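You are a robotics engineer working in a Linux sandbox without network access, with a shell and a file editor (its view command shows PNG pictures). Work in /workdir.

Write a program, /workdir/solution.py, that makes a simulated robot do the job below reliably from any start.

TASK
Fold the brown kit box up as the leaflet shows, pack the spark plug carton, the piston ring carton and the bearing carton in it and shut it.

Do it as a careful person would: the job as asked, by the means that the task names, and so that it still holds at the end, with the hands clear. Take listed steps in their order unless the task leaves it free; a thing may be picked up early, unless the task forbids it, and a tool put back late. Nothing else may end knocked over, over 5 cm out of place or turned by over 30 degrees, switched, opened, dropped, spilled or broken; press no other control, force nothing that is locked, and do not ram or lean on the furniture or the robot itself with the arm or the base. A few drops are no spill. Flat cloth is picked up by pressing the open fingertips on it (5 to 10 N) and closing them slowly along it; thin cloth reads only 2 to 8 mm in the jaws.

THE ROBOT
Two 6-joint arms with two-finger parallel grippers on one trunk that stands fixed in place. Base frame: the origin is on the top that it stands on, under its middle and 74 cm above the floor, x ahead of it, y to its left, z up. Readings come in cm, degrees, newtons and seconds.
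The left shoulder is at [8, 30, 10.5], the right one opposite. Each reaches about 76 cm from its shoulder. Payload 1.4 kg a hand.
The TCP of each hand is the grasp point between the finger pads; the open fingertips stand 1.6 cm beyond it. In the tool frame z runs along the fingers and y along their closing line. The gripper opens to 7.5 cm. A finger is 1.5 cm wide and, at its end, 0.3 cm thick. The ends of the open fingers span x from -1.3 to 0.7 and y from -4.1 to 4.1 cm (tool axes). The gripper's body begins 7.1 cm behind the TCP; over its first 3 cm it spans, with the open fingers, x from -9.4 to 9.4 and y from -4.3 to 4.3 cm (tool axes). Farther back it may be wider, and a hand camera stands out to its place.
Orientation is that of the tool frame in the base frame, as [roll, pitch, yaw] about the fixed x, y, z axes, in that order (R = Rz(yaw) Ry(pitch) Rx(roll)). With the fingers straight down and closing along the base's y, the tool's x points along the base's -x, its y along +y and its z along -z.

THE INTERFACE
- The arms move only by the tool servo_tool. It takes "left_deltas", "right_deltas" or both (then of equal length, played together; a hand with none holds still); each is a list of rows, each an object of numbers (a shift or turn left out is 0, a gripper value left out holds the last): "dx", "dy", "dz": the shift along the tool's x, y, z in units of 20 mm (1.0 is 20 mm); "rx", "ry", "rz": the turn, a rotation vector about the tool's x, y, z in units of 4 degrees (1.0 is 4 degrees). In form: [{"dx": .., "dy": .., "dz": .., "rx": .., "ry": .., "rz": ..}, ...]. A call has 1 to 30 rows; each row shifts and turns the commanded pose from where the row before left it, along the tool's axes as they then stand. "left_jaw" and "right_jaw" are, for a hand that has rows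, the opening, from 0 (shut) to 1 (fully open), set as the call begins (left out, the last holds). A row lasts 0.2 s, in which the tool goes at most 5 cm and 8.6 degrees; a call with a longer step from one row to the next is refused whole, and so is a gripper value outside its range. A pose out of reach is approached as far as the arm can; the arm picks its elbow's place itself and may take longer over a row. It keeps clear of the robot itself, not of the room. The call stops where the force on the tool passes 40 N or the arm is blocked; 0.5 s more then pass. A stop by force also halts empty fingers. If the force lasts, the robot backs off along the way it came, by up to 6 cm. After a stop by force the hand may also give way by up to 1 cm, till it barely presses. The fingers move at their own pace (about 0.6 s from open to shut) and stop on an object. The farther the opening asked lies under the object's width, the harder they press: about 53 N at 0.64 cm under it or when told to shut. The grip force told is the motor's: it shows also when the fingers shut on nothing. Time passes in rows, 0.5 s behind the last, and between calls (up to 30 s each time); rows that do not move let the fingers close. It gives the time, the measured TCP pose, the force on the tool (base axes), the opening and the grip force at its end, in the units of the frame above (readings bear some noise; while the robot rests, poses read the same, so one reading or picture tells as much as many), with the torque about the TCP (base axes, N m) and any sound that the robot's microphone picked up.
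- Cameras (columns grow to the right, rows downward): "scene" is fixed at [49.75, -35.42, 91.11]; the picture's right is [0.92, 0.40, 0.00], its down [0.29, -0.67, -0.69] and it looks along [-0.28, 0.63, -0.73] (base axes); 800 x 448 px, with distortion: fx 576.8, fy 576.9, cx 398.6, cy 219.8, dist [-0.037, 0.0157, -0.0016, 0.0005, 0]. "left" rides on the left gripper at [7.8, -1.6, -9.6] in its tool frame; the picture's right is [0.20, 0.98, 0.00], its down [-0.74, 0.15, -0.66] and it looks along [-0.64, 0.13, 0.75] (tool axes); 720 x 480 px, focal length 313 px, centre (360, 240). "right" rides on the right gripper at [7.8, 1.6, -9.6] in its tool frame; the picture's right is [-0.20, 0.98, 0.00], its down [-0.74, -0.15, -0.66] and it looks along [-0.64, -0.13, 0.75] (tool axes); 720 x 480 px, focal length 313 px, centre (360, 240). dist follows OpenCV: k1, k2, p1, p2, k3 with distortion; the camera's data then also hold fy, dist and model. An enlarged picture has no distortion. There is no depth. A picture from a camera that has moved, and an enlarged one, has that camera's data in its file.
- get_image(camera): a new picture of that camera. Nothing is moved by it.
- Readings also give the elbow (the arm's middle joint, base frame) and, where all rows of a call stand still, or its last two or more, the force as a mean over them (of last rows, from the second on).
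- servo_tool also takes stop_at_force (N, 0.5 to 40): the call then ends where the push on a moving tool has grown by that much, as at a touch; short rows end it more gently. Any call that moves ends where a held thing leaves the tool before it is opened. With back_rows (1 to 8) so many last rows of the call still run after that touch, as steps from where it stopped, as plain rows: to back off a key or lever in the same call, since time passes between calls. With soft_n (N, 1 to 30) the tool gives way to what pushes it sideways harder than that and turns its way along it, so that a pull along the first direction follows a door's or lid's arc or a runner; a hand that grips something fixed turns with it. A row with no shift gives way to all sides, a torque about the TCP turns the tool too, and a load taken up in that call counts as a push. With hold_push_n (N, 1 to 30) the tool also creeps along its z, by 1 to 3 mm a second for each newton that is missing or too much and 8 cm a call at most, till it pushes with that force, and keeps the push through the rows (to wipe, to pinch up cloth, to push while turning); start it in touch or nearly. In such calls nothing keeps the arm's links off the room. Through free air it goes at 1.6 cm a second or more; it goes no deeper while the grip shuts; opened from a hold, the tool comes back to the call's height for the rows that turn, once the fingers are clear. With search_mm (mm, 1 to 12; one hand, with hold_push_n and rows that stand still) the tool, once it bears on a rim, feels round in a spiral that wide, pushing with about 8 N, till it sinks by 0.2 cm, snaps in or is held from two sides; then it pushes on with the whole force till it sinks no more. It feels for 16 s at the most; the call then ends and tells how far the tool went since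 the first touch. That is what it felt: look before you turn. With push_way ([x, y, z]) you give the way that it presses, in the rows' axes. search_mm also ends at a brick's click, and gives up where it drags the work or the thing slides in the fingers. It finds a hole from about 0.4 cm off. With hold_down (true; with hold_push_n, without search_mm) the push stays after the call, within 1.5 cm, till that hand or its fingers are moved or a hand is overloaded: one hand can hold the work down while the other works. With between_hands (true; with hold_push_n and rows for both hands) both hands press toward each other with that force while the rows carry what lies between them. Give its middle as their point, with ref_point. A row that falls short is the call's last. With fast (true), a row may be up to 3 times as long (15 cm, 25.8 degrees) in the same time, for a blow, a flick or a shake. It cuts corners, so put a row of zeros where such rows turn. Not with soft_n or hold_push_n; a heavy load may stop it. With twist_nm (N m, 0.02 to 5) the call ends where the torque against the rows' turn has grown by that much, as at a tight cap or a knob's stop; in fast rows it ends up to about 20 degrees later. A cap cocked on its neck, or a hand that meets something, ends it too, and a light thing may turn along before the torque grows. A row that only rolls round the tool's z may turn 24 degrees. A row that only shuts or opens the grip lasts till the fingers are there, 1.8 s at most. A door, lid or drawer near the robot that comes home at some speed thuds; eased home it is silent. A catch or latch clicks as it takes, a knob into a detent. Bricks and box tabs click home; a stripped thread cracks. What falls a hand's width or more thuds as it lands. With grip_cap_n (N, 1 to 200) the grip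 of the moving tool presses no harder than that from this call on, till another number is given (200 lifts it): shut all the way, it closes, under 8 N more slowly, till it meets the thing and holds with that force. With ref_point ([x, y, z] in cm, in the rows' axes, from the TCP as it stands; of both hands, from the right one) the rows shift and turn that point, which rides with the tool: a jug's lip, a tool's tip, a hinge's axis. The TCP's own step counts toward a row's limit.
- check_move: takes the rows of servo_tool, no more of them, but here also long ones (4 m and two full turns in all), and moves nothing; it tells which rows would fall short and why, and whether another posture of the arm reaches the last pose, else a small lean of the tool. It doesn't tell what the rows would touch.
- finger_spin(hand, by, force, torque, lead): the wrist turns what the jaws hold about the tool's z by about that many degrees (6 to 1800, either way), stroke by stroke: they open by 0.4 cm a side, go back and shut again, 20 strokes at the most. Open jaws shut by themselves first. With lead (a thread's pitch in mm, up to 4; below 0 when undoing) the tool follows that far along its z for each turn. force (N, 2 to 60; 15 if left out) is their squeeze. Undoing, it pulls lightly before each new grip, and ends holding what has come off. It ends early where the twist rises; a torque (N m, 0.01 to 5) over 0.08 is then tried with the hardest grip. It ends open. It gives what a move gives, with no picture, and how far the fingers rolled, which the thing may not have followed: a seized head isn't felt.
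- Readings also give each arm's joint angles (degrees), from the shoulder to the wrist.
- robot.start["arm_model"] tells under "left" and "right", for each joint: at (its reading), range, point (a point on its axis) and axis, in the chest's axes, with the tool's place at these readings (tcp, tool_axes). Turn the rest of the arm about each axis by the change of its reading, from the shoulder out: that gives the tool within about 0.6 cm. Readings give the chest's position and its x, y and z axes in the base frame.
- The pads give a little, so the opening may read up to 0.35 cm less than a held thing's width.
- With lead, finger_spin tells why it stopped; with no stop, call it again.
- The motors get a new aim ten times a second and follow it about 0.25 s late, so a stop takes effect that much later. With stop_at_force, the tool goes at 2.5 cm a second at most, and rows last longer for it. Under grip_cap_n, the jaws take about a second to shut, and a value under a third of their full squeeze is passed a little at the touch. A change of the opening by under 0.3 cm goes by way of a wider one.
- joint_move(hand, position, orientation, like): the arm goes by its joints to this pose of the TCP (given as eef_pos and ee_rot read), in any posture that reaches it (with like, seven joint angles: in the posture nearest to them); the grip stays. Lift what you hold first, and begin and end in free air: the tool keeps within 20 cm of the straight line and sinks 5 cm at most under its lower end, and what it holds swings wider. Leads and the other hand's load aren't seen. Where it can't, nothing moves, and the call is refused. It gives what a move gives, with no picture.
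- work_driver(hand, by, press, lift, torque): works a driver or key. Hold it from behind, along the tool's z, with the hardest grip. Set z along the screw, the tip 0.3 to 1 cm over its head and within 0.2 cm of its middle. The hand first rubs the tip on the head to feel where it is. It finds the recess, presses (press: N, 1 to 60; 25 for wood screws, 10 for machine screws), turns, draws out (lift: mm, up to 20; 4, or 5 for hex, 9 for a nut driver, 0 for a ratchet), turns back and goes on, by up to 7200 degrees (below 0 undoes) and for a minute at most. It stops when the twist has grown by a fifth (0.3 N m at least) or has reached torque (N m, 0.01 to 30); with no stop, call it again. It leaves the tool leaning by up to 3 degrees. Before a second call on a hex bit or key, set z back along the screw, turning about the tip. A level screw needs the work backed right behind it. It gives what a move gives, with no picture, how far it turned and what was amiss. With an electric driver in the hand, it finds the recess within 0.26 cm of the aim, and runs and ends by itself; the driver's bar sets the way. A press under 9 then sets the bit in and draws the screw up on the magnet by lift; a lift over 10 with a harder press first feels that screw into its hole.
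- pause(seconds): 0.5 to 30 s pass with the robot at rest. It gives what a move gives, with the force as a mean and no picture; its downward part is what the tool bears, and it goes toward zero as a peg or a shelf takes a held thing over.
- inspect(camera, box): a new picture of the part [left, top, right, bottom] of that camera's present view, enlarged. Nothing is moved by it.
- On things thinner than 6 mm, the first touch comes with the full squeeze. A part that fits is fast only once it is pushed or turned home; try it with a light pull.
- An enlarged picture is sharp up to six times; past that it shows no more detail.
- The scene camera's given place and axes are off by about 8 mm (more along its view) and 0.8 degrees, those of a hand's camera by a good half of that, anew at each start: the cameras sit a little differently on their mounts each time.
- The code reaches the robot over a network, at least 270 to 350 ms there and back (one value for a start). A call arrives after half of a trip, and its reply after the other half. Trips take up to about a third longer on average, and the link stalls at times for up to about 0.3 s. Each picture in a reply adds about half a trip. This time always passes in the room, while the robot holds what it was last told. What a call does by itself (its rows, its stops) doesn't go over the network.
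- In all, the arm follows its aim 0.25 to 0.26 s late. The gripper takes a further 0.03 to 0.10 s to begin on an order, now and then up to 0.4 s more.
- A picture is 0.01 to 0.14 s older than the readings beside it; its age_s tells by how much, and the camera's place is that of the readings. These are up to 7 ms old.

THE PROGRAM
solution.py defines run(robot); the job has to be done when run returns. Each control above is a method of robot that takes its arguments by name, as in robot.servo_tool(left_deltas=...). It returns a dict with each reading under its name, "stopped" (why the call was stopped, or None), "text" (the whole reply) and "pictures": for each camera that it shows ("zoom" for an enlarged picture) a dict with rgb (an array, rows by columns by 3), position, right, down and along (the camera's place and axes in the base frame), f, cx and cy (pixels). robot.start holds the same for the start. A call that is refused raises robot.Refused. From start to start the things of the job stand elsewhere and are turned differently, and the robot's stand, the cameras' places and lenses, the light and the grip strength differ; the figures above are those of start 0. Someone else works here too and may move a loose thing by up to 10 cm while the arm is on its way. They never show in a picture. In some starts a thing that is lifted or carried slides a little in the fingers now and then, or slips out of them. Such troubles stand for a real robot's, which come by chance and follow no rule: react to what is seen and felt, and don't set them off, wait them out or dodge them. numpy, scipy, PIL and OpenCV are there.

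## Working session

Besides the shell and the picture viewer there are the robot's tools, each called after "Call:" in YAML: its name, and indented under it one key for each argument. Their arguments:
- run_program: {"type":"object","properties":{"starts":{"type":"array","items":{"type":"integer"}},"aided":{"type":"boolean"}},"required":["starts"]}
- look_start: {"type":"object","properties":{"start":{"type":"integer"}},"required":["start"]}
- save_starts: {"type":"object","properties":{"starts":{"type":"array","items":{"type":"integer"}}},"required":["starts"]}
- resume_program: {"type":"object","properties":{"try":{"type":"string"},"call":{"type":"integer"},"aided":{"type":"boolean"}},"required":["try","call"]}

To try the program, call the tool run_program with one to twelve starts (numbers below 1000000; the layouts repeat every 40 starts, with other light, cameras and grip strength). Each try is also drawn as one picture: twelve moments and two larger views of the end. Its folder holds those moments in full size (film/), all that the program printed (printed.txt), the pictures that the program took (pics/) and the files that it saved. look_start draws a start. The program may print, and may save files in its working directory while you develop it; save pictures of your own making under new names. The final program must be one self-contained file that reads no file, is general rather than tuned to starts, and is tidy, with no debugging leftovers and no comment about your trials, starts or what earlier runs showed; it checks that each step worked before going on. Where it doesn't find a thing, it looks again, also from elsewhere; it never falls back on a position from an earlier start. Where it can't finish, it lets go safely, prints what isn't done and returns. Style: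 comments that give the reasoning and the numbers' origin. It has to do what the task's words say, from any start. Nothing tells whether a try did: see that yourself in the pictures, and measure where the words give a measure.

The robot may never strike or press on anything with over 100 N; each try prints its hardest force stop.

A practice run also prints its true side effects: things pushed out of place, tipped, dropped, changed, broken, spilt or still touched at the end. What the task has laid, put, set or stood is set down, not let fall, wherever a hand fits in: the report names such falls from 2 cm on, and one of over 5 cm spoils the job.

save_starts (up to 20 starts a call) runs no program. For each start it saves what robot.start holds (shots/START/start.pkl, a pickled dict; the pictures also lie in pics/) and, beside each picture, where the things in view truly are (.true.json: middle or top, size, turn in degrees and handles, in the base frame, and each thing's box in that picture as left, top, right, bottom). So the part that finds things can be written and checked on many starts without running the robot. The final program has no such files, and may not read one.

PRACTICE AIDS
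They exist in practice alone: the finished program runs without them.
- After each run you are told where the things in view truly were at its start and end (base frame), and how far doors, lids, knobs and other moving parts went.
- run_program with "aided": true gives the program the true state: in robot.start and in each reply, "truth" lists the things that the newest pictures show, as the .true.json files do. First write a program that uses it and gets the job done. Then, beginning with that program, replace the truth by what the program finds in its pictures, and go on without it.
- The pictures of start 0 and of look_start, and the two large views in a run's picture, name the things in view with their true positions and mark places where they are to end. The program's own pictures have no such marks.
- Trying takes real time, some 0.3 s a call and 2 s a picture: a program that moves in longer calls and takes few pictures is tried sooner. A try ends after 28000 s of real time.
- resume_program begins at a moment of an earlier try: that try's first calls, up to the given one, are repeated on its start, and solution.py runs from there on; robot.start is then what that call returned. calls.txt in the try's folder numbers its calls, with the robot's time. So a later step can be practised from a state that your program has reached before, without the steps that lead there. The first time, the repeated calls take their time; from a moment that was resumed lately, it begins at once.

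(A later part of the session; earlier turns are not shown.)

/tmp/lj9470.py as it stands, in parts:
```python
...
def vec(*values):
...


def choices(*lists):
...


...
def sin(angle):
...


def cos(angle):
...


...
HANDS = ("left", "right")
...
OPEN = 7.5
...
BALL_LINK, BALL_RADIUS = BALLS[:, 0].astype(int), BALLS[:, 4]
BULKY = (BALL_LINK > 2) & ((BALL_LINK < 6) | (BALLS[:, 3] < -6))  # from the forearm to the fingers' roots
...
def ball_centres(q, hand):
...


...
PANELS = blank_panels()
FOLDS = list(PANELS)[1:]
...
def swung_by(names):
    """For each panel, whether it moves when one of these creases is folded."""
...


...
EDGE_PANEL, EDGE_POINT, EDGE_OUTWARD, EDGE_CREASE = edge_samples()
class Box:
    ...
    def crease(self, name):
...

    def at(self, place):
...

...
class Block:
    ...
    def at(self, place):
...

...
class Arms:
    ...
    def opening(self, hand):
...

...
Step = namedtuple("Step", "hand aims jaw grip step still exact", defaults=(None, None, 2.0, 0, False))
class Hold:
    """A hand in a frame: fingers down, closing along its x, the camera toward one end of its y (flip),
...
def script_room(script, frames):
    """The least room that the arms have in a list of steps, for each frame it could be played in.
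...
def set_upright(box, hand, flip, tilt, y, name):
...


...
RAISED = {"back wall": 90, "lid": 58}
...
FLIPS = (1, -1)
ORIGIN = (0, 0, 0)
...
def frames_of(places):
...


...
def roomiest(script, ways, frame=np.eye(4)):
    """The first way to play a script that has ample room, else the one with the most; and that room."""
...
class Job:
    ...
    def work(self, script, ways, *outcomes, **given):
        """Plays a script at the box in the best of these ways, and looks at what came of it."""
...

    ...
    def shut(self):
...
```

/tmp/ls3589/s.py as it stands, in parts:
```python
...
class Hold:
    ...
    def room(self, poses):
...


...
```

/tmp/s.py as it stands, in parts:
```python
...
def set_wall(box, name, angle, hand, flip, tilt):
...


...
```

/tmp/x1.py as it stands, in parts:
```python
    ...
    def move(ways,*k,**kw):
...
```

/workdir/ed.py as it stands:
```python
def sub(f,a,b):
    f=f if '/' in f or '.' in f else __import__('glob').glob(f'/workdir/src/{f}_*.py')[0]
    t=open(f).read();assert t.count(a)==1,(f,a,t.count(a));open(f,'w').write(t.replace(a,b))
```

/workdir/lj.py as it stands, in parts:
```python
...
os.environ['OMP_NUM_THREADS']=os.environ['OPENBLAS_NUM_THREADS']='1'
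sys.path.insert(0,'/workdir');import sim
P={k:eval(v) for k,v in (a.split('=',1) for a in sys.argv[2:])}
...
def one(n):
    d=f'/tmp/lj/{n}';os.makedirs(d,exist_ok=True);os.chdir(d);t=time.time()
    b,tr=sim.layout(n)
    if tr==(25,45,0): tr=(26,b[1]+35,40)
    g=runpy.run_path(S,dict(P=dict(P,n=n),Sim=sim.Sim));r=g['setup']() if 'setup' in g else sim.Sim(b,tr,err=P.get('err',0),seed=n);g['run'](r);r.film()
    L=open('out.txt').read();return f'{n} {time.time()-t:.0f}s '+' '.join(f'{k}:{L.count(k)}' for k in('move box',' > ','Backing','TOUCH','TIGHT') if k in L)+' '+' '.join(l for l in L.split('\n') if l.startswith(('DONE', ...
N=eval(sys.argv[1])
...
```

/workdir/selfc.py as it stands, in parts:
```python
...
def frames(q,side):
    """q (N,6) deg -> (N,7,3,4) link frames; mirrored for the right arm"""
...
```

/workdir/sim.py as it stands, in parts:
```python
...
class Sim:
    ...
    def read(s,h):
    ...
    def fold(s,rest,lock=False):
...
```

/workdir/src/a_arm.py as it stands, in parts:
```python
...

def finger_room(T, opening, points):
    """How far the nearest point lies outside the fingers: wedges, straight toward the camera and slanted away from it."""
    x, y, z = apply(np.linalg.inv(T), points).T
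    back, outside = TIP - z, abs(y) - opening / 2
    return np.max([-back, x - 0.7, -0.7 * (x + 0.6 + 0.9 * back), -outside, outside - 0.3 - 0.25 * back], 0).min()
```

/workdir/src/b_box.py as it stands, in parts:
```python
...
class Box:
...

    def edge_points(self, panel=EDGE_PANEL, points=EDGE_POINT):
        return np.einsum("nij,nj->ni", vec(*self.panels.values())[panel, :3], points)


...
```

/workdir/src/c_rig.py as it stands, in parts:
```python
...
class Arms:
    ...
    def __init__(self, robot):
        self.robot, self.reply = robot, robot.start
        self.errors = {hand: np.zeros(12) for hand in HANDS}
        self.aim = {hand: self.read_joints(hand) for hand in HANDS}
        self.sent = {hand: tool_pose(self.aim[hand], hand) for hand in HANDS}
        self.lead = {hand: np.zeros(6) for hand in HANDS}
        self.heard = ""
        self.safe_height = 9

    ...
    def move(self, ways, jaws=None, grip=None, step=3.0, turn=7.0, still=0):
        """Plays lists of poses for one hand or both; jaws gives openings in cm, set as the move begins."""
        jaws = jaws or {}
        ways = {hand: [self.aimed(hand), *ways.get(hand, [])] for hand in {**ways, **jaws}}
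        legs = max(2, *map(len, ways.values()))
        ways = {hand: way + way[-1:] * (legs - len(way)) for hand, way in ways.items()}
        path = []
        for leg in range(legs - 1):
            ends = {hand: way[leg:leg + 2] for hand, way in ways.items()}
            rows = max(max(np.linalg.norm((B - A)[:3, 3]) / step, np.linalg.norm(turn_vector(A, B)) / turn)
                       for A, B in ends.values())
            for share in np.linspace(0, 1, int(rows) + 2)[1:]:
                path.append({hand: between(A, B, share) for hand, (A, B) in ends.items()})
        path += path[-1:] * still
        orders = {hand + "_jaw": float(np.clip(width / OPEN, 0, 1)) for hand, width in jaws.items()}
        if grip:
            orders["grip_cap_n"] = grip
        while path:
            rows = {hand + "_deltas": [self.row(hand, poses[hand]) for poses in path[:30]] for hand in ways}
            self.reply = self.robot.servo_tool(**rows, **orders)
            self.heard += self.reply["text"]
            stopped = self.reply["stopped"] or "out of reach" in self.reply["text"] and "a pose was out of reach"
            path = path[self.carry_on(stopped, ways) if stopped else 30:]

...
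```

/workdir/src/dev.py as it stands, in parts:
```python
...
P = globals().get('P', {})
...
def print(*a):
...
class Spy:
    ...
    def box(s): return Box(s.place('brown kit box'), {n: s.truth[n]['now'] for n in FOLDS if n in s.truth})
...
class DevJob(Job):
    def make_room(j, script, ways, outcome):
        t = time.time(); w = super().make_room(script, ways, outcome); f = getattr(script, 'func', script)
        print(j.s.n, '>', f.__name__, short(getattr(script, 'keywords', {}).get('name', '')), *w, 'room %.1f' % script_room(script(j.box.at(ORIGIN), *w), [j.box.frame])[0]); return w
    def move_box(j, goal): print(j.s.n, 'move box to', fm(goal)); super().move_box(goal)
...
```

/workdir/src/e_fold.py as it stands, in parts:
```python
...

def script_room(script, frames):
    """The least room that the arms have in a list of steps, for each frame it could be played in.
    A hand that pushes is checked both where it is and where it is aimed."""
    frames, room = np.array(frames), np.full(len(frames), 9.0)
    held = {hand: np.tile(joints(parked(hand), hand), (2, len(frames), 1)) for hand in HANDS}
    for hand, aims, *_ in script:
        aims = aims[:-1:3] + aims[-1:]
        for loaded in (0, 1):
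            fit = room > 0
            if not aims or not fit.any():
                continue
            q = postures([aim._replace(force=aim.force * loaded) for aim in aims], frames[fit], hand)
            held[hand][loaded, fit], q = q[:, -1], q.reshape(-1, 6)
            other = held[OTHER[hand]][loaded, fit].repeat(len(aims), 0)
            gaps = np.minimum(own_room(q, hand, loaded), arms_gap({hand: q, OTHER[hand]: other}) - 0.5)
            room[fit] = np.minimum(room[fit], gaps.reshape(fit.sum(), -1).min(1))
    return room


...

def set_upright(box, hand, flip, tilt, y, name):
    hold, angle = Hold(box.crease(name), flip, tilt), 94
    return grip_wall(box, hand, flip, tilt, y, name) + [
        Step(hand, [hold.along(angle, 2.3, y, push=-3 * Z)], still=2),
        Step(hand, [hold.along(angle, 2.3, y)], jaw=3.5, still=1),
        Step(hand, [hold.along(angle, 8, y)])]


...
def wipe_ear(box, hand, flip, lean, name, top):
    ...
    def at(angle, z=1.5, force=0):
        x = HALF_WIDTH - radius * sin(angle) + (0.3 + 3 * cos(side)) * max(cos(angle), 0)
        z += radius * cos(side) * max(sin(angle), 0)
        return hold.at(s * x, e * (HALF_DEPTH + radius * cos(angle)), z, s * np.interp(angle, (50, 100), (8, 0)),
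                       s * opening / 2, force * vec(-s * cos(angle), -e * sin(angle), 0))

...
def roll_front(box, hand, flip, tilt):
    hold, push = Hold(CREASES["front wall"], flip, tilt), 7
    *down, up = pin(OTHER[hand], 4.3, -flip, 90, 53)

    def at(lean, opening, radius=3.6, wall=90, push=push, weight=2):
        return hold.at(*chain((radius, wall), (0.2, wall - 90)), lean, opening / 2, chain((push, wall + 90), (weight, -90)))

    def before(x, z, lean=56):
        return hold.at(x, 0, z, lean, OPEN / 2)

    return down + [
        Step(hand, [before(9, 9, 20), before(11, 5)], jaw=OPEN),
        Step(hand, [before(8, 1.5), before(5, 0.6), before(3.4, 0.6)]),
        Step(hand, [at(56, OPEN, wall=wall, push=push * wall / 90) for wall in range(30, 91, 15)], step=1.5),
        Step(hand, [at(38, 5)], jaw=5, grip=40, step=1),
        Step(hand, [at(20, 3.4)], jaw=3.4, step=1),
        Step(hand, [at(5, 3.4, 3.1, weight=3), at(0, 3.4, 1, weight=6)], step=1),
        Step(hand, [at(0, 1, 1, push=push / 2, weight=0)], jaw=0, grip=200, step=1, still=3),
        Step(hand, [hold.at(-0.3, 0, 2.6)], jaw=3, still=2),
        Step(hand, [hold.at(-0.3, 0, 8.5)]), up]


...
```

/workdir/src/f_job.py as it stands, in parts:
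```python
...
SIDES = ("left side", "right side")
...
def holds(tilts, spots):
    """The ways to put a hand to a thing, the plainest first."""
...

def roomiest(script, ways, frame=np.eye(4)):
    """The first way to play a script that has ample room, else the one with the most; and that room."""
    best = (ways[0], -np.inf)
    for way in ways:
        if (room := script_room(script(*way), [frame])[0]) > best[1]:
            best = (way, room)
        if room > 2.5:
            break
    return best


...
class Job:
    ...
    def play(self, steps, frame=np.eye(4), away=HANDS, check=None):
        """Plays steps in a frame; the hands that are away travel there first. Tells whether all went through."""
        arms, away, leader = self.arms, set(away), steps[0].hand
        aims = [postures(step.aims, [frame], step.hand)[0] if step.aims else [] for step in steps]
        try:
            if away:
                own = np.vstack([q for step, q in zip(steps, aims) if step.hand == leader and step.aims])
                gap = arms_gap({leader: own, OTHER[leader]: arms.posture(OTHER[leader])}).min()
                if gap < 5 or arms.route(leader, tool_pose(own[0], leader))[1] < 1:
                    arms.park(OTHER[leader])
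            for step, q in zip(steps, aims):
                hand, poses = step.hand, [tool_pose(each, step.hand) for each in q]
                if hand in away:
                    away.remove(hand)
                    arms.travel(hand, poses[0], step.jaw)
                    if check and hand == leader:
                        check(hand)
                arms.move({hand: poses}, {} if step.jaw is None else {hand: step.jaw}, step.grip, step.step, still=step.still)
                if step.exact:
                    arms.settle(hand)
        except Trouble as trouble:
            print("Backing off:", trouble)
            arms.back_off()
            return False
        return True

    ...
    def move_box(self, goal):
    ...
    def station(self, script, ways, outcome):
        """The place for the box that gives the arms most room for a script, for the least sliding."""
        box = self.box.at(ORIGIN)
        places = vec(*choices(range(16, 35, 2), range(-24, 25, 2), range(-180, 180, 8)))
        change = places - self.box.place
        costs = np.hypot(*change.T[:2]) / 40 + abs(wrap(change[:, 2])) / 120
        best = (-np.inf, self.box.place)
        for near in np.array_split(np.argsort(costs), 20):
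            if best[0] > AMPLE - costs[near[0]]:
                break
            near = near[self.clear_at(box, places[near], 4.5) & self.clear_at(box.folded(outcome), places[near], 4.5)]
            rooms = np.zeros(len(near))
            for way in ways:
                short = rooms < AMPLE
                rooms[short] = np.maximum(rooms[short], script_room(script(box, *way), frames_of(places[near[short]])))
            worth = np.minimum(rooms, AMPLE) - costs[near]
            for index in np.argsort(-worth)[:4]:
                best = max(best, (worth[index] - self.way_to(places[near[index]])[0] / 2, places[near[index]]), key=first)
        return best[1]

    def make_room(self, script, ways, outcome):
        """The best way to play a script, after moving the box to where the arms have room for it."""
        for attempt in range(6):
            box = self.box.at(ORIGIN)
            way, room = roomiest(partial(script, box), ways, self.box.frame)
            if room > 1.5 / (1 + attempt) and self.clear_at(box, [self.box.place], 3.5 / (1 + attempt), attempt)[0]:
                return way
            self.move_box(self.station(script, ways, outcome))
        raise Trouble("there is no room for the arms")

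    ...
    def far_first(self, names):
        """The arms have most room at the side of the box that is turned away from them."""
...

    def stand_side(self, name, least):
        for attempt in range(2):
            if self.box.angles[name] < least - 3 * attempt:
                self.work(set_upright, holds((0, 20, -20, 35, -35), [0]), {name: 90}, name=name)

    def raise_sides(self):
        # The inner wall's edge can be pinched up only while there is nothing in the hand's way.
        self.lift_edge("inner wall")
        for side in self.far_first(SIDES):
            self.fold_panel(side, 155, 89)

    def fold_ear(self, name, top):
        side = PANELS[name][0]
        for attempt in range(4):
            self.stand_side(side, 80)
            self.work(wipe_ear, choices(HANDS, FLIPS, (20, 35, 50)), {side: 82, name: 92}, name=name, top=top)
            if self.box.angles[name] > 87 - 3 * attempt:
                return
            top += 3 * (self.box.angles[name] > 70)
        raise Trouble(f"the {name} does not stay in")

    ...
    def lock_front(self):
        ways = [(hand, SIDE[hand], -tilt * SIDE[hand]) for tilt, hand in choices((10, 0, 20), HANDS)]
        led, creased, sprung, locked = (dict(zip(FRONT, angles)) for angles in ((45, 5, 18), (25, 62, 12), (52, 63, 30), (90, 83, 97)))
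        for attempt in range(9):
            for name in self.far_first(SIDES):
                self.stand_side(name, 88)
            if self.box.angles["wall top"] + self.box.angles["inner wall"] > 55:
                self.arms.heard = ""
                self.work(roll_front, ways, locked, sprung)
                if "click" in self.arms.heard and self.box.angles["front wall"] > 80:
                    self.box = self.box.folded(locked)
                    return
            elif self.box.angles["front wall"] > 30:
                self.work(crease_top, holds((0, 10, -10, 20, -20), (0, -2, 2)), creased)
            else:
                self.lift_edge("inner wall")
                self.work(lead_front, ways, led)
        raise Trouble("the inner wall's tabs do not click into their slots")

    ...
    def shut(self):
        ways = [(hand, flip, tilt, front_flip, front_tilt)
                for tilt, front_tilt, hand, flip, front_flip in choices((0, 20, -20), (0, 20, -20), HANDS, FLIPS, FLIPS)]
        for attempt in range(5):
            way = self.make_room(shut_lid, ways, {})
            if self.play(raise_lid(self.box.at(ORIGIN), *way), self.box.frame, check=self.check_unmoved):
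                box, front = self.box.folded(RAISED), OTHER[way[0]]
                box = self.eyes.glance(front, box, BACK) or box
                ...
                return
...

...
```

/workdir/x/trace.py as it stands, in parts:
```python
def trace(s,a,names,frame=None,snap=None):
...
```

```bash
cd /workdir; cat > /tmp/e.py <<'EOF'
import sys,re;sys.path.insert(0,'/workdir')
from ed import sub
sub('a','''def finger_room(''','''def wrist_gap(q, hand, points):
    """For each posture the gap between the wrist, with the gripper's body and the camera, and its own set of points."""
    wrist = BULKY & (BALL_LINK > 3)
    distances = np.linalg.norm(ball_centres(q, hand)[:, None, wrist] - points[:, :, None], axis=3)
    return (distances - BALL_RADIUS[wrist]).min((1, 2), initial=9)


def finger_room(''')
sub('b','''    def edge_points(''','''    def standing(self, but=()):
        """Points along the edges that stand off the bench, but for those that move with the named creases."""
        points = self.edge_points()[(EDGE_CREASE == 0) & ~swung_by(but)[EDGE_PANEL]]
        return points[points[:, 2] > 1.5][::4]

    def edge_points(''')
sub('e','def script_room(script, frames):','def script_room(script, frames, card=np.zeros((0, 3))):')
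sub('e','''            room[fit] = np.minimum(room[fit], gaps''','''            if not loaded:
                # Card gives way, and the balls are some 5 mm too large: a touch counts as still enough room.
                points = (card @ frames[fit, :3, :3].transpose(0, 2, 1) + frames[fit, None, :3, 3]).repeat(len(aims), 0)
                gaps = np.minimum(gaps, 2.8 + 1.5 * wrist_gap(q, hand, points))
            room[fit] = np.minimum(room[fit], gaps''')
sub('f','def roomiest(script, ways, frame=np.eye(4)):','def roomiest(script, ways, frame=np.eye(4), *card):')
sub('f','script_room(script(*way), [frame])[0]','script_room(script(*way), [frame], *card)[0]')
sub('f','roomiest(partial(script, box), ways, self.box.frame)','roomiest(partial(script, box), ways, self.box.frame, box.standing(outcome))')
sub('f','''                rooms[short] = np.maximum(rooms[short], script_room(script(box, *way), frames_of(places[near[short]])))''','''                room = script_room(script(box, *way), frames_of(places[near[short]]), box.standing(outcome))
                rooms[short] = np.maximum(rooms[short], room)''')
sub('f','self.make_room(shut_lid, ways, {})','self.make_room(shut_lid, ways, RAISED)')
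sub('f','''                arms.move({hand: poses}, {} if step.jaw is None else {hand: step.jaw}, step.grip, step.step, still=step.still)''','''                arms.move({hand: poses}, {} if step.jaw is None else {hand: step.jaw}, step.grip, step.step, still=step.still)''')
sub('c','''        orders = {hand + "_jaw": float(np.clip(width / OPEN, 0, 1)) for hand, width in jaws.items()}
        if grip:
            orders["grip_cap_n"] = grip
''','''        orders = {"grip_cap_n": grip} if grip else {}
        for hand, width in jaws.items():
            # Jaws that let go open wider than what they hold, also if that is thicker than expected.
            least = self.opening(hand) + 1 if width and self.shut[hand] else 0
            orders[hand + "_jaw"], self.shut[hand] = float(min(max(width, least) / OPEN, 1)), not width
''')
sub('c','''        self.heard = ""
''','''        self.shut = dict.fromkeys(HANDS, False)
        self.heard = ""
''')
sub('e','tilt), 7\n','tilt), 9\n')
sub('/workdir/src/dev.py',"[j.box.frame])[0])","[j.box.frame], j.box.at(ORIGIN).standing(outcome))[0])")
sub('e','''        z += radius * cos(side) * max(sin(angle), 0)''','''        z += (radius * cos(side) + P.get('lift',0)) * max(sin(angle), 0)''')
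sub('e','''force * vec(-s * cos(angle), -e * sin(angle), 0))''','''force * vec(-s * cos(angle), -e * sin(angle), P.get('up',0)))''')
EOF
python3 /tmp/e.py
cat x/trace.py > /tmp/x1.py; cat >> /tmp/x1.py <<'EOF'
def setup():
    g=np.random.default_rng(P['n']);r=Sim((g.uniform(25,30),g.uniform(-8,8),g.uniform(-15,15)),(29.5,51,90),err=.12,seed=P['n']);sd=g.uniform(84,92);r.fold({'side':sd,'ear':g.uniform(-20,0),'inner wall':22});return r
def exp(s,a,j):
    j.eyes.view_of=lambda *a,**k:0;j.eyes.survey=lambda:0;o=[round(j.box.angles['left side'])]
    for n in FOLDS:
        if 'ear' in n: j.work(wipe_ear, choices(HANDS, FLIPS, (20, 35, 50)), {n: 92,PANELS[n][0]:82}, name=n, top=146);o+=['%.0f/%.0f'%(j.box.angles[n],j.box.angles[PANELS[n][0]])]
    print('RES',*o)
EOF
sed -i "s/('DONE','TROUBLE','END','RES')/('TROUBLE','RES') if 'RES' in L else ('DONE','TROUBLE','END')/" lj.py
time python3 lj.py 'range(6)' first=1 last=0 x="'/tmp/x1.py'"; python3 lj.py 'range(6)' first=1 last=0 lift=.6 x="'/tmp/x1.py'"
```

```text
0 32s move box:2  > :4 RES 84 1/90 -3/90 95/82 96/83
1 33s move box:1  > :4 RES 92 -12/98 -12/98 -11/98 -11/98
2 28s  > :4 RES 85 -6/90 -7/90 96/83 96/82
3 30s  > :4 RES 89 -16/94 -16/94 94/88 98/84
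4 23s  > :4 RES 85 94/85 95/81 95/83 95/82
5 35s move box:2  > :4 RES 86 -16/92 -17/92 97/83 96/84
0 28s move box:1  > :4 RES 84 93/82 94/80 94/80 94/80
1 32s move box:1  > :4 RES 92 -12/98 -12/98 42/92 96/86
2 28s  > :4 RES 85 96/82 94/80 92/81 94/80
3 25s  > :4 RES 89 95/85 94/83 88/87 98/83
4 24s  > :4 RES 85 94/83 94/80 94/81 93/80
5 30s move box:2  > :4 RES 86 95/82 96/81 84/87 96/82
real	1m38.519s
user	2m49.590s
sys	0m9.520s
```

```bash
cd /workdir; cat > /tmp/e.py <<'EOF'
import sys,re;sys.path.insert(0,'/workdir')
from ed import sub
sub('e','''    def at(angle, z=1.5, force=0):''','''    def at(angle, z=0, force=0):''')
sub('e','''        z += (radius * cos(side) + P.get('lift',0)) * max(sin(angle), 0)''','''        z += np.interp(angle, (-5, 50, 110), P.get('zs',(0.9, 1.9, 1.4))) + radius * cos(side) * max(sin(angle), 0)''')
sub('e','''P.get('up',0)))''','''P.get('up',0)*(0<angle<70)))''')
sub('e','''        Step(hand, [at(start, 7.5)], jaw=opening),
        Step(hand, [at(start)] + [at(a, force''','''        Step(hand, [at(start, 6.5)], jaw=opening),
        Step(hand, [at(start)], exact=True),
        Step(hand, [at(a, force''')
sub('e','at(65, 7.5)]','at(65, 6)]')
EOF
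python3 /tmp/e.py
time python3 lj.py 'range(6)' first=1 last=0 x="'/tmp/x1.py'"; python3 lj.py 'range(6)' first=1 last=0 up=1 x="'/tmp/x1.py'"
```

```text
0 28s move box:1  > :4 TOUCH:2 RES 84 94/83 95/81 94/80 95/79
1 29s move box:1  > :4 RES 92 -12/98 -6/98 77/90 96/86
2 24s  > :4 RES 85 97/82 95/81 95/82 94/81
3 24s  > :4 TOUCH:4 RES 89 95/86 95/84 86/84 98/83
4 24s  > :4 TOUCH:3 RES 85 94/83 95/81 93/80 93/80
5 27s  > :4 TOUCH:3 RES 86 48/87 96/84 96/83 96/82
0 28s move box:1  > :4 TOUCH:2 RES 84 94/83 95/82 94/80 95/80
1 29s move box:1  > :4 RES 92 -8/98 95/89 71/91 96/86
2 26s  > :4 RES 85 97/83 94/81 94/82 95/81
3 27s  > :4 TOUCH:4 RES 89 96/86 95/84 93/84 98/83
4 31s  > :4 TOUCH:3 RES 85 94/84 95/81 94/80 94/81
5 31s  > :4 TOUCH:3 RES 86 48/88 97/84 95/82 96/82
real	1m20.267s
user	2m25.530s
sys	0m8.066s
```

```bash
cd /workdir; grep -h TOUCH /tmp/lj/[035]/out.txt | cut -c1-120; sed -i 's/^    for n in FOLDS:/    if P.get("tr"): trace(s,a,[n for n in FOLDS if "left" in n and "lid" not in n]);pl=j.play;j.play=lambda sc,*k,**kw:pl([st._replace(aims=st.aims[i:i+1],still=st.still*(i+1>=len(st.aims))) for st in sc for i in range(max(1,len(st.aims)))],*k,**kw)\n    for n in FOLDS[:3 if P.get("tr") else 99]:/' /tmp/x1.py;  python3 lj.py '[1,5]' first=1 last=0 up=1 tr=1 x="'/tmp/x1.py'"; cat /tmp/lj/[15]/out.txt | grep ' l ' | sed 's/left //g; s/, .lid.right finger[^}]*//' | cut -c1-190
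```

```text
  ! 54 ["ARM TOUCH {('inner wall', 'right6'): 0.1}"]
  ! 55 ["ARM TOUCH {('inner wall', 'right6'): 0.1}"]
  ! 22 ["ARM TOUCH {('inner wall', 'right6'): 2.1}"]
  ! 46 ["ARM TOUCH {('inner wall', 'right6'): 1.8}"]
  ! 47 ["ARM TOUCH {('inner wall', 'right6'): 0.2}"]
  ! 48 ["ARM TOUCH {('inner wall', 'right6'): 0.3}"]
  ! 46 ["ARM TOUCH {('inner wall', 'right6'): 1.9}"]
  ! 47 ["ARM TOUCH {('inner wall', 'right6'): 0.1}"]
  ! 48 ["ARM TOUCH {('inner wall', 'right6'): 0.1}"]
1 12s  RES 92
5 12s  RES 86
   14 l [[2.08,24.69,14.9],[-0.74,31.64,14.83]] o 7.5 F [-5,-3,-4] [27.6,7.2,-11] ls=92 lfe=-14 lbe=-14 {}
   14 l [[5.36,26.14,14.9],[3.91,33.5,14.83]] o 7.5 F [-5,-2,-4] [29,4.9,0] ls=86 lfe=-19 lbe=-19 {}
```

```bash
cd /workdir; sed -i 's/FOLDS\[:3 if/FOLDS[:9 if/' /tmp/x1.py;  python3 lj.py '[1,5]' first=1 last=0 up=1 tr=1 x="'/tmp/x1.py'"; cat /tmp/lj/[15]/out.txt | grep ' l ' | sed 's/left //g; s/.lid.right finger[^}]*//; s/ lbe=[-0-9]*//; s/o 4.5[0-9]* //' | cut -c1-170
```

```text
1 22s move box:1  > :1 RES 92 -6/98
5 17s  > :1 RES 86 73/88
   15 l [[-10.76,-0.04,8.93],[-7.26,-0,8.83]] o 3.5 F [-3,5,-3] [27.6,7.2,-11] ls=92 lfe=-14 {}
   16 l [[-10.76,0.12,8.17],[-7.26,0.12,8.05]] o 3.5 F [1,-0,3] [27.6,7.2,-11] ls=92 lfe=-14 {}
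   17 l [[-10.95,0.25,2.53],[-7.46,0.25,2.21]] o 3.5 F [-0,-2,3] [27.6,7.2,-11] ls=92 lfe=-14 {}
   18 l [[-9.13,0.14,2.33],[-8.86,0.14,2.3]] o 0.27 F [-0,-2,2] [27.5,7.1,-11] ls=95 lfe=-14 {'finger1/side': 41.9, 'finger-1/side': 42.1}
   19 l [[-9.11,0.13,2.3],[-8.85,0.13,2.27]] o 0.26 F [-1,0,1] [27.7,7,-11] ls=95 lfe=-14 {'finger1/side': 41.9, 'finger-1/side': 42.1}
   20 l [[-8.97,0.04,2.15],[-8.98,0.04,2.15]] o -0.01 F [-2,3,-2] [28.2,7,-8] ls=94 lfe=-14 {'finger1/side': 12.4, 'finger-1/side': 22.7}
   21 l [[-9.02,0.06,2.07],[-9.04,0.06,2.08]] o -0.02 F [-2,3,-2] [28.4,7.2,-4] ls=93 lfe=-14 {'finger1/side': 8.5, 'finger-1/side': 16.6}
   22 l [[-10.86,0.55,2.31],[-7.87,0.57,2.05]] o 3.0 F [0,0,-0] [28.4,7.2,-4] ls=93 lfe=-14 {}
   23 l [[-10.7,0.53,8.08],[-7.7,0.53,8.02]] o 3.0 F [1,2,-3] [28.4,7.2,-4] ls=93 lfe=-14 {}
   24 l [[-1.62,13.89,9.17],[-1.61,14.36,9]] o 0.5 F [6,0,3] [28.4,7.2,-4] ls=93 lfe=-14 {}
   25 l [[-1.73,13.77,8.3],[-1.73,14.24,8.13]] o 0.5 F [0,-0,3] [28.4,7.2,-4] ls=93 lfe=-14 {}
   26 l [[-1.92,13.76,0.66],[-1.92,14.23,0.49]] o 0.5 F [1,-0,3] [28.4,7.2,-4] ls=93 lfe=-14 {}
   27 l [[-1.67,13.84,0.5],[-1.67,14.27,0.35]] o 0.45 F [1,-0,26] [28.4,7.2,-4] ls=93 lfe=-14 {'finger1/lid': 23.7}
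   47 l [[-2.52,13.09,0.74],[-2.46,13.56,0.57]] o 0.5 F [1,1,-3] [31.2,8.3,3] ls=98 lfe=-6 {}
   48 l [[-2.24,12.96,8.21],[-2.18,13.42,8.03]] o 0.5 F [-1,1,-3] [31.2,8.3,3] ls=98 lfe=-6 {}
   49 l [[4.06,26.08,14.98],[4,26.58,14.97]] o 0.5 F [-5,-1,-4] [31.2,8.3,3] ls=98 lfe=-6 {}
   14 l [[-1.71,13.75,8.99],[-1.72,14.22,8.82]] o 0.5 F [-5,1,-2] [29,4.9,0] ls=86 lfe=-19 {}
   15 l [[-1.54,13.77,8.23],[-1.55,14.24,8.06]] o 0.5 F [1,2,3] [29,4.9,0] ls=86 lfe=-19 {}
   16 l [[-1.91,13.83,0.65],[-1.92,14.3,0.48]] o 0.5 F [1,2,3] [29,4.9,0] ls=86 lfe=-19 {}
   17 l [[-1.68,13.84,0.54],[-1.68,14.27,0.39]] o 0.45 F [1,2,26] [29,4.9,0] ls=86 lfe=-19 {'finger1/lid': 24.0}
   37 l [[-1.63,12.79,0.87],[-1.66,13.26,0.7]] o 0.5 F [2,2,-1] [28.2,6,-3] ls=88 lfe=73 {}
   38 l [[-0.98,12.54,8.24],[-1,13.01,8.06]] o 0.5 F [-0,1,-3] [28.2,6,-3] ls=88 lfe=73 {}
   39 l [[4.13,28.83,14.95],[4.01,29.32,14.95]] o 0.5 F [-5,-2,-4] [28.2,6,-3] ls=88 lfe=73 {}
```

```bash
cd /workdir; cat /tmp/lj/[15]/out.txt | grep ' r ' | sed "s/left //g; s/'finger1.lid': [0-9.]*,* *//; s/ lbe=[-0-9]*//; s/o 4.[45][0-9]* //;s/right finger/f/g;s/front //g" | cut -c1-170
```

```text
   14 r [[13.94,-44,14.89],[13.98,-36.5,14.88]] o 7.5 F [-6,1,-4] [27.6,7.2,-11] ls=92 lfe=-14 {}
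   28 r [[-7.54,-9.96,9.27],[-12,-9.95,8.68]] F [3,4,3] [28.4,7.2,-4] ls=93 lfe=-14 {}
   29 r [[-7.5,-9.9,8.56],[-11.95,-9.91,7.94]] F [1,-2,4] [28.4,7.2,-4] ls=93 lfe=-14 {}
   30 r [[-7.61,-10.18,1.52],[-12.07,-10.2,0.94]] F [1,-1,4] [28.4,7.2,-4] ls=93 lfe=-14 {}
   31 r [[-7.35,-9.53,2.07],[-11.8,-9.53,1.44]] F [3,4,0] [28.4,7.2,-4] ls=93 lfe=-14 {}
   32 r [[-7.36,-9.7,1.96],[-11.81,-9.69,1.33]] F [3,4,-1] [28.4,7.2,-4] ls=93 lfe=-14 {}
   33 r [[-5.77,-10.46,2.11],[-10.21,-10.4,1.42]] F [0,6,-1] [28.4,7.2,-4] ls=93 lfe=-14 {}
   34 r [[-4.56,-10.49,2.2],[-9.02,-10.46,1.52]] F [-6,-4,-1] [28.4,7.2,-4] ls=93 lfe=1 {'ear/f1': 0.6, }
   35 r [[-3.59,-10.34,2.3],[-8.06,-10.34,1.68]] F [-7,-5,-1] [28.4,7.2,-4] ls=97 lfe=13 {'ear/wall top': 0.4, 'ear/f1': 1.6, }
   36 r [[-2.86,-10.06,2.19],[-7.34,-10.1,1.65]] F [-8,-6,-1] [28.4,7.2,-4] ls=98 lfe=26 {'wall/ear': 0.5, 'ear/f1': 3.1, }
   37 r [[-2.86,-10,1.9],[-7.37,-10.09,1.6]] F [-9,-11,4] [28.4,7.2,-4] ls=97 lfe=26 {'wall/ear': 4.7, 'ear/f1': 7.0, }
   38 r [[-3.32,-9.46,0.84],[-7.85,-9.61,0.96]] F [-9,-11,5] [28.4,7.2,-4] ls=94 lfe=26 {'wall/ear': 4.0, 'ear/f1': 6.8, }
   39 r [[-3.42,-9.26,0.71],[-7.91,-9.34,1.09]] F [-11,-17,11] [28.4,7.2,-4] ls=97 lfe=27 {'wall/ear': 2.2, 'ear/f1': 7.1, 'wall/f-1': 16.4, }
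   40 r [[-3.41,-9.18,0.73],[-7.9,-9.2,1.22]] F [-7,-24,16] [28.4,7.3,-4] ls=99 lfe=27 {'wall/ear': 4.4, 'ear/f1': 11.0, 'wall/f-1': 19.7, }
   41 r [[-3.54,-9.09,0.71],[-8.04,-8.98,1.11]] F [-5,-26,19] [28.5,7.5,-4] ls=99 lfe=27 {'wall/ear': 5.7, 'ear/f1': 7.7, 'wall/f-1': 17.6, }
   42 r [[-3.73,-8.84,0.67],[-8.29,-8.66,0.89]] F [-4,-23,18] [28.6,7.9,-4] ls=98 lfe=26 {'wall/ear': 6.5, 'ear/f1': 10.1, 'wall/f-1': 18.1, }
   43 r [[-3.66,-8.89,0.75],[-8.13,-8.83,1.25]] F [-5,-4,13] [28.6,8,-4] ls=99 lfe=26 {'wall/ear': 6.2, 'ear/f1': 2.8, 'wall/f-1': 13.1, }
   44 r [[-3.53,-8.7,1],[-8.06,-8.89,1.21]] F [-2,5,1] [28.7,8,-4] ls=98 lfe=26 {'wall/ear': 1.1, 'ear/f1': 4.4, }
   45 r [[-3.33,-9.13,1.8],[-7.84,-9.3,1.71]] F [1,4,1] [28.8,7.9,-4] ls=99 lfe=25 {'wall/ear': 0.7, 'ear/f1': 3.3, }
   46 r [[-2.73,-9.36,7.88],[-7.24,-9.38,7.61]] F [-3,1,-4] [28.9,8.2,-3] ls=98 lfe=26 {'wall/ear': 0.8, 'ear/f1': 1.4, }
   50 r [[-0.19,-45.53,14.88],[0.8,-41.14,14.88]] F [-6,1,-5] [31.2,8.3,3] ls=98 lfe=-6 {}
   18 r [[-8.04,-9.71,9.29],[-12.51,-9.66,8.72]] F [4,3,3] [29,4.9,0] ls=86 lfe=-19 {}
   19 r [[-8.02,-9.67,8.54],[-12.47,-9.67,7.92]] F [1,-2,3] [29,4.9,0] ls=86 lfe=-19 {}
   20 r [[-8.19,-9.91,1.54],[-12.65,-9.91,0.98]] F [1,-2,4] [29,4.9,0] ls=86 lfe=-19 {}
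   21 r [[-7.86,-9.3,2.07],[-12.32,-9.3,1.42]] F [5,2,0] [29,4.9,0] ls=86 lfe=-19 {}
   22 r [[-7.94,-9.41,2.01],[-12.39,-9.41,1.37]] F [5,3,-1] [29,4.9,0] ls=86 lfe=-19 {}
   23 r [[-6.66,-10.43,1.89],[-11.11,-10.4,1.22]] F [-3,1,-4] [29,4.9,0] ls=86 lfe=-18 {}
   24 r [[-5.31,-10.65,1.99],[-9.76,-10.61,1.32]] F [-7,-2,-1] [29,4.9,0] ls=86 lfe=-5 {'ear/f1': 0.4, }
   25 r [[-4.09,-10.57,2.32],[-8.56,-10.55,1.68]] F [-7,-3,-2] [29,4.9,0] ls=90 lfe=10 {'ear/f1': 1.3, }
   26 r [[-2.92,-10.09,2.69],[-7.39,-10.08,2.07]] F [-7,-4,-1] [29,4.9,0] ls=92 lfe=31 {'ear/f1': 2.3, }
   27 r [[-1.86,-9.08,3.16],[-6.33,-9.1,2.57]] F [-7,-4,-1] [29,5,0] ls=92 lfe=56 {'wall/ear': 0.5, 'ear/f1': 2.9, }
   28 r [[-1.44,-8,2.25],[-5.95,-8.05,1.96]] F [-6,-4,-2] [29,4.9,0] ls=91 lfe=75 {'wall/ear': 0.3, 'ear/f1': 2.2, }
   29 r [[-1.24,-6.96,1.65],[-5.74,-7.01,1.67]] F [-5,-6,-1] [28.9,4.9,0] ls=92 lfe=94 {'base/ear': 1.6, 'ear/f1': 3.3, }
   30 r [[-1.62,-7.38,0.99],[-6.12,-7.33,1.24]] F [-3,-16,3] [28.8,5,0] ls=92 lfe=94 {'base/ear': 11.5, 'ear/f1': 11.4, }
   31 r [[-1.91,-7.44,0.97],[-6.4,-7.42,1.27]] F [-0,-19,8] [28.5,5.4,-1] ls=92 lfe=94 {'base/ear': 8.0, 'ear/f1': 16.9, }
   32 r [[-2.57,-6.09,0.99],[-7.05,-6.31,1.28]] F [2,-9,7] [28.1,6.1,-3] ls=91 lfe=128 {'ear/f1': 3.3, }
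   33 r [[0.26,-6.72,1.74],[-4.23,-6.9,1.78]] F [2,3,-0] [28.2,6.1,-3] ls=91 lfe=95 {'ear/f1': 0.4, }
   34 r [[0.39,-8.51,2.56],[-4.1,-8.74,2.35]] F [3,4,1] [28.2,6.1,-3] ls=88 lfe=75 {}
   35 r [[0.05,-9.58,2.88],[-4.42,-9.8,2.48]] F [4,3,2] [28.2,6.1,-3] ls=88 lfe=73 {}
   36 r [[0.45,-9.14,9.21],[-4.02,-9.36,8.71]] F [-0,0,-3] [28.2,6,-3] ls=88 lfe=73 {}
   40 r [[7.43,-42.82,14.88],[7.96,-38.35,14.88]] F [-6,1,-5] [28.2,6,-3] ls=88 lfe=73 {}
```

```bash
cd /workdir; cat > /tmp/e.py <<'EOF'
import sys,re;sys.path.insert(0,'/workdir')
from ed import sub
sub('e',"P.get('zs',(0.9, 1.9, 1.4))","(1.1, 1.9, 1.4)")
sub('e',"P.get('up',0)*(0<angle<70)","0")
sub('e','''def set_upright(box, hand, flip, tilt, y, name):
    hold, angle = Hold(box.crease(name), flip, tilt), 94''','''def set_wall(box, hand, flip, tilt, y, name, angle):
    hold = Hold(box.crease(name), flip, tilt)''')
t=open('src/f_job.py').read()
def put(a,b,new):
    global t
    i=t.index(a);j=t.index(b,i);t=t[:i]+new+t[j:]
put('    def stand_side','    def raise_sides','''    def set_side(self, name, least, most):
        """A crease rests anywhere within some 10 degrees, and springs back by 3 from where it is led."""
        now = self.box.angles[name]
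        if not least <= now <= most:
            angle = most + 1 if now < least else most - 5
            self.work(set_wall, holds((0, 20, -20, 35, -35), [0]), {name: most - 2}, name=name, angle=angle)

''')
open('src/f_job.py','w').write(t)
sub('f','self.stand_side(side, 80)','self.set_side(side, 76, 86)')
sub('f','''            for name in self.far_first(SIDES):
                self.stand_side(name, 88)
            if self.box.angles["wall top"] + self.box.angles["inner wall"] > 55:
''','''            if self.box.angles["wall top"] + self.box.angles["inner wall"] > 55:
                for name in self.far_first(SIDES):
                    self.set_side(name, 88, 93)
''')
EOF
python3 /tmp/e.py
cat x/trace.py > /tmp/x2.py; cat >> /tmp/x2.py <<'EOF'
def setup(): return Sim((23.3,4.2,-18),(29.5,-31,90))
def exp(s,a,j):
    j.eyes.view_of=lambda *a,**k:0;j.eyes.survey=lambda:0
    trace(s,a,[]);pl=j.play;j.play=lambda sc,*k,**kw:pl([st._replace(aims=st.aims[i:i+1],still=st.still*(i+1>=len(st.aims))) for st in sc for i in range(max(1,len(st.aims)))],*k,**kw)
    j.move_box(vec(24,0,0))
EOF
python3 lj.py '[7]' first=1 last=0 x="'/tmp/x2.py'"; head -28 /tmp/lj/7/out.txt | cut -c1-200; cat runs/026*/out.txt | cut -c1-200
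```

```text
7 27s move box:1 DONE END clock 91 lfe=0 lbe=0 ls=0 llw=0 rfe=0 rbe=0 rs=-0 rlw=0 iw=0 wt=0 fw=0 lf=-0 lid=-0 bw=0
13 move box to [24,0,0]
   14 l [[11.98,3.15,8.76],[11.93,10.65,8.64]] o 7.5 F [-9,2,-5] [23.3,4.2,-18] {}
   15 l [[11.51,3.43,4.07],[11.52,10.93,4.11]] o 7.5 F [3,-1,3] [23.3,4.2,-18] {}
   16 l [[11.11,3.55,0.32],[11.14,11.05,0.38]] o 7.5 F [3,-1,3] [23.3,4.2,-18] {'left finger-1/right side': 2.2}
   17 l [[11.13,3.52,0.29],[11.19,11.01,0.31]] o 7.49 F [7,-1,19] [23.3,4.2,-18] {'left finger-1/right side': 14.0, 'left finger1/right back ear': 3.4}
   18 l [[11.13,3.5,0.3],[11.19,11,0.3]] o 7.5 F [9,-0,19] [23.3,4.2,-18] {'left finger-1/right side': 13.7, 'left finger1/right back ear': 3.7}
   19 l [[11.08,3.59,0.31],[10.82,11.06,0.31]] o 7.48 F [9,-0,17] [23.3,4.1,-18] {'left finger-1/right side': 12.3, 'left finger1/right back ear': 3.6}
   20 l [[11.1,3.36,0.3],[10.23,10.79,0.32]] o 7.48 F [9,1,15] [23.3,4.1,-17] {'left finger-1/right side': 12.3, 'left finger1/right back ear': 1.9}
   21 l [[11.09,3.45,0.3],[9.56,10.76,0.34]] o 7.47 F [9,2,15] [23.2,4,-17] {'left finger-1/right side': 14.3}
   22 l [[11.03,3.34,0.31],[8.99,10.52,0.37]] o 7.47 F [9,3,15] [23.1,3.8,-16] {'left finger-1/right side': 14.5}
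   23 l [[11.05,3.29,0.31],[9.05,10.51,0.35]] o 7.49 F [-2,1,13] [23.1,3.8,-16] {'left finger-1/right side': 11.0}
   24 l [[11.73,3.2,0.47],[9.71,10.43,0.45]] o 7.5 F [-2,1,-2] [23.1,3.8,-16] {}
   25 l [[12.62,2.95,4.72],[10.6,10.17,4.55]] o 7.5 F [-3,1,-2] [23.1,3.8,-16] {}
25 look [23.1,3.8,-16]
   26 l [[11.85,3.21,8.92],[11.74,10.71,8.82]] o 7.5 F [-9,4,-4] [23.1,3.8,-16] {}
   27 l [[11.46,3.38,4.2],[11.45,10.88,4.14]] o 7.5 F [4,-0,3] [23.1,3.8,-16] {}
   28 l [[11.13,3.49,0.33],[11.12,10.99,0.31]] o 7.5 F [4,-0,2] [23.1,3.8,-16] {'left finger1/right back ear': 1.9}
   29 l [[11.13,3.49,0.31],[11.12,10.99,0.29]] o 7.5 F [7,-2,19] [23.1,3.8,-16] {'left finger-1/right side': 10.6, 'left finger1/right back ear': 6.8}
   30 l [[11.13,3.49,0.31],[11.12,10.99,0.29]] o 7.5 F [8,-1,19] [23.1,3.8,-16] {'left finger-1/right side': 10.6, 'left finger1/right back ear': 6.8}
   31 l [[11.08,3.45,0.3],[11.05,10.94,0.3]] o 7.49 F [9,-1,17] [23.2,3.6,-15] {'left finger-1/right side': 12.1, 'left finger1/right back ear': 3.9}
   32 l [[11.01,3.62,0.3],[10.29,11.06,0.32]] o 7.48 F [8,1,15] [23.2,3.4,-15] {'left finger-1/right side': 12.3, 'left finger1/right back ear': 1.9}
   33 l [[11.11,3.42,0.3],[9.92,10.8,0.34]] o 7.47 F [8,2,15] [23.1,3.4,-14] {'left finger-1/right side': 14.3}
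   34 l [[11.07,3.5,0.31],[9.31,10.76,0.4]] o 7.47 F [8,2,15] [23,3.3,-14] {'left finger-1/right side': 14.5}
   35 l [[11.09,3.44,0.31],[9.36,10.72,0.37]] o 7.49 F [-2,1,13] [23,3.3,-14] {'left finger-1/right side': 11.2}
   36 l [[11.68,3.25,0.47],[9.93,10.54,0.45]] o 7.5 F [-2,0,-2] [23.1,3.3,-14] {}
   37 l [[12.57,2.95,4.72],[10.81,10.24,4.55]] o 7.5 F [-3,1,-2] [23.1,3.3,-14] {}
37 look [23.1,3.3,-14]
   38 l [[11.83,3.17,8.79],[11.71,10.67,8.71]] o 7.5 F [-8,3,-4] [23.1,3.3,-14] {}
choice ('left', (4.5, 0), 90) 5.7
3 drag1 l c[39.1,-50.0,-2.2] r[36.8,-48.0,-0.3] F[-5.5,6.1,12.1] o7.42 | [27.0,-10.2,0.2] 138.0   
4 drag2 l c[37.7,-48.4,4.4] r[37.5,-48.3,4.3] F[-0.9,0.8,-0.8] o7.51 | [27.0,-10.2,0.2] 138.0   
[('spark plug carton', [26.0, 55.6, 1.5], 18.0), ('piston ring carton', [28.4, 48.2, 1.3], 18.0), ('bearing carton', [30.9, 40.2, 1.4], 18.0), ('spares tray', [28.5, 47.9, 0.5], 18.0)]
choice ('right', (0, 0), 0) 6.4
7 drag1 r c[-0.4,0.4,-2.0] r[0.1,0.2,0.2] F[1.2,-1.5,13.5] o7.51 | [27.0,-10.2,0.2] 138.0   
8 drag2 r c[0.0,0.0,4.3] r[0.2,0.1,4.3] F[-0.4,2.4,-1.2] o7.51 | [27.0,-10.2,0.2] 138.0   
9 twist | [27.0,-10.2,0.2] 138.0   
choice ('right', (-11.8, 0), 270) 5.1
11 drag1 r c[-10.0,-2.2,-2.7] r[-11.2,-0.9,0.1] F[-2.8,6.2,14.3] o7.49 | [25.1,-6.3,0.2] 163.0   
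12 drag2 r c[-10.7,-1.0,4.3] r[-10.8,-0.9,4.2] F[0.0,1.6,-0.5] o7.51 | [25.0,-6.3,0.2] 163.0   
13 side | [25.0,-6.3,0.2] 163.0   
choice ('right', (0, 0), 0) 6.0
15 drag1 r c[-0.8,5.5,-1.5] r[-0.6,1.0,0.3] F[2.4,-4.5,14.5] o7.51 | [26.3,-11.6,0.2] 148.0   
16 drag2 r c[-0.4,2.9,4.3] r[-0.2,2.9,4.3] F[-0.1,-0.4,-1.4] o7.51 | [26.2,-11.6,0.2] 148.0   
17 both | [26.2,-11.6,0.2] 148.0   
clock 35.9
```

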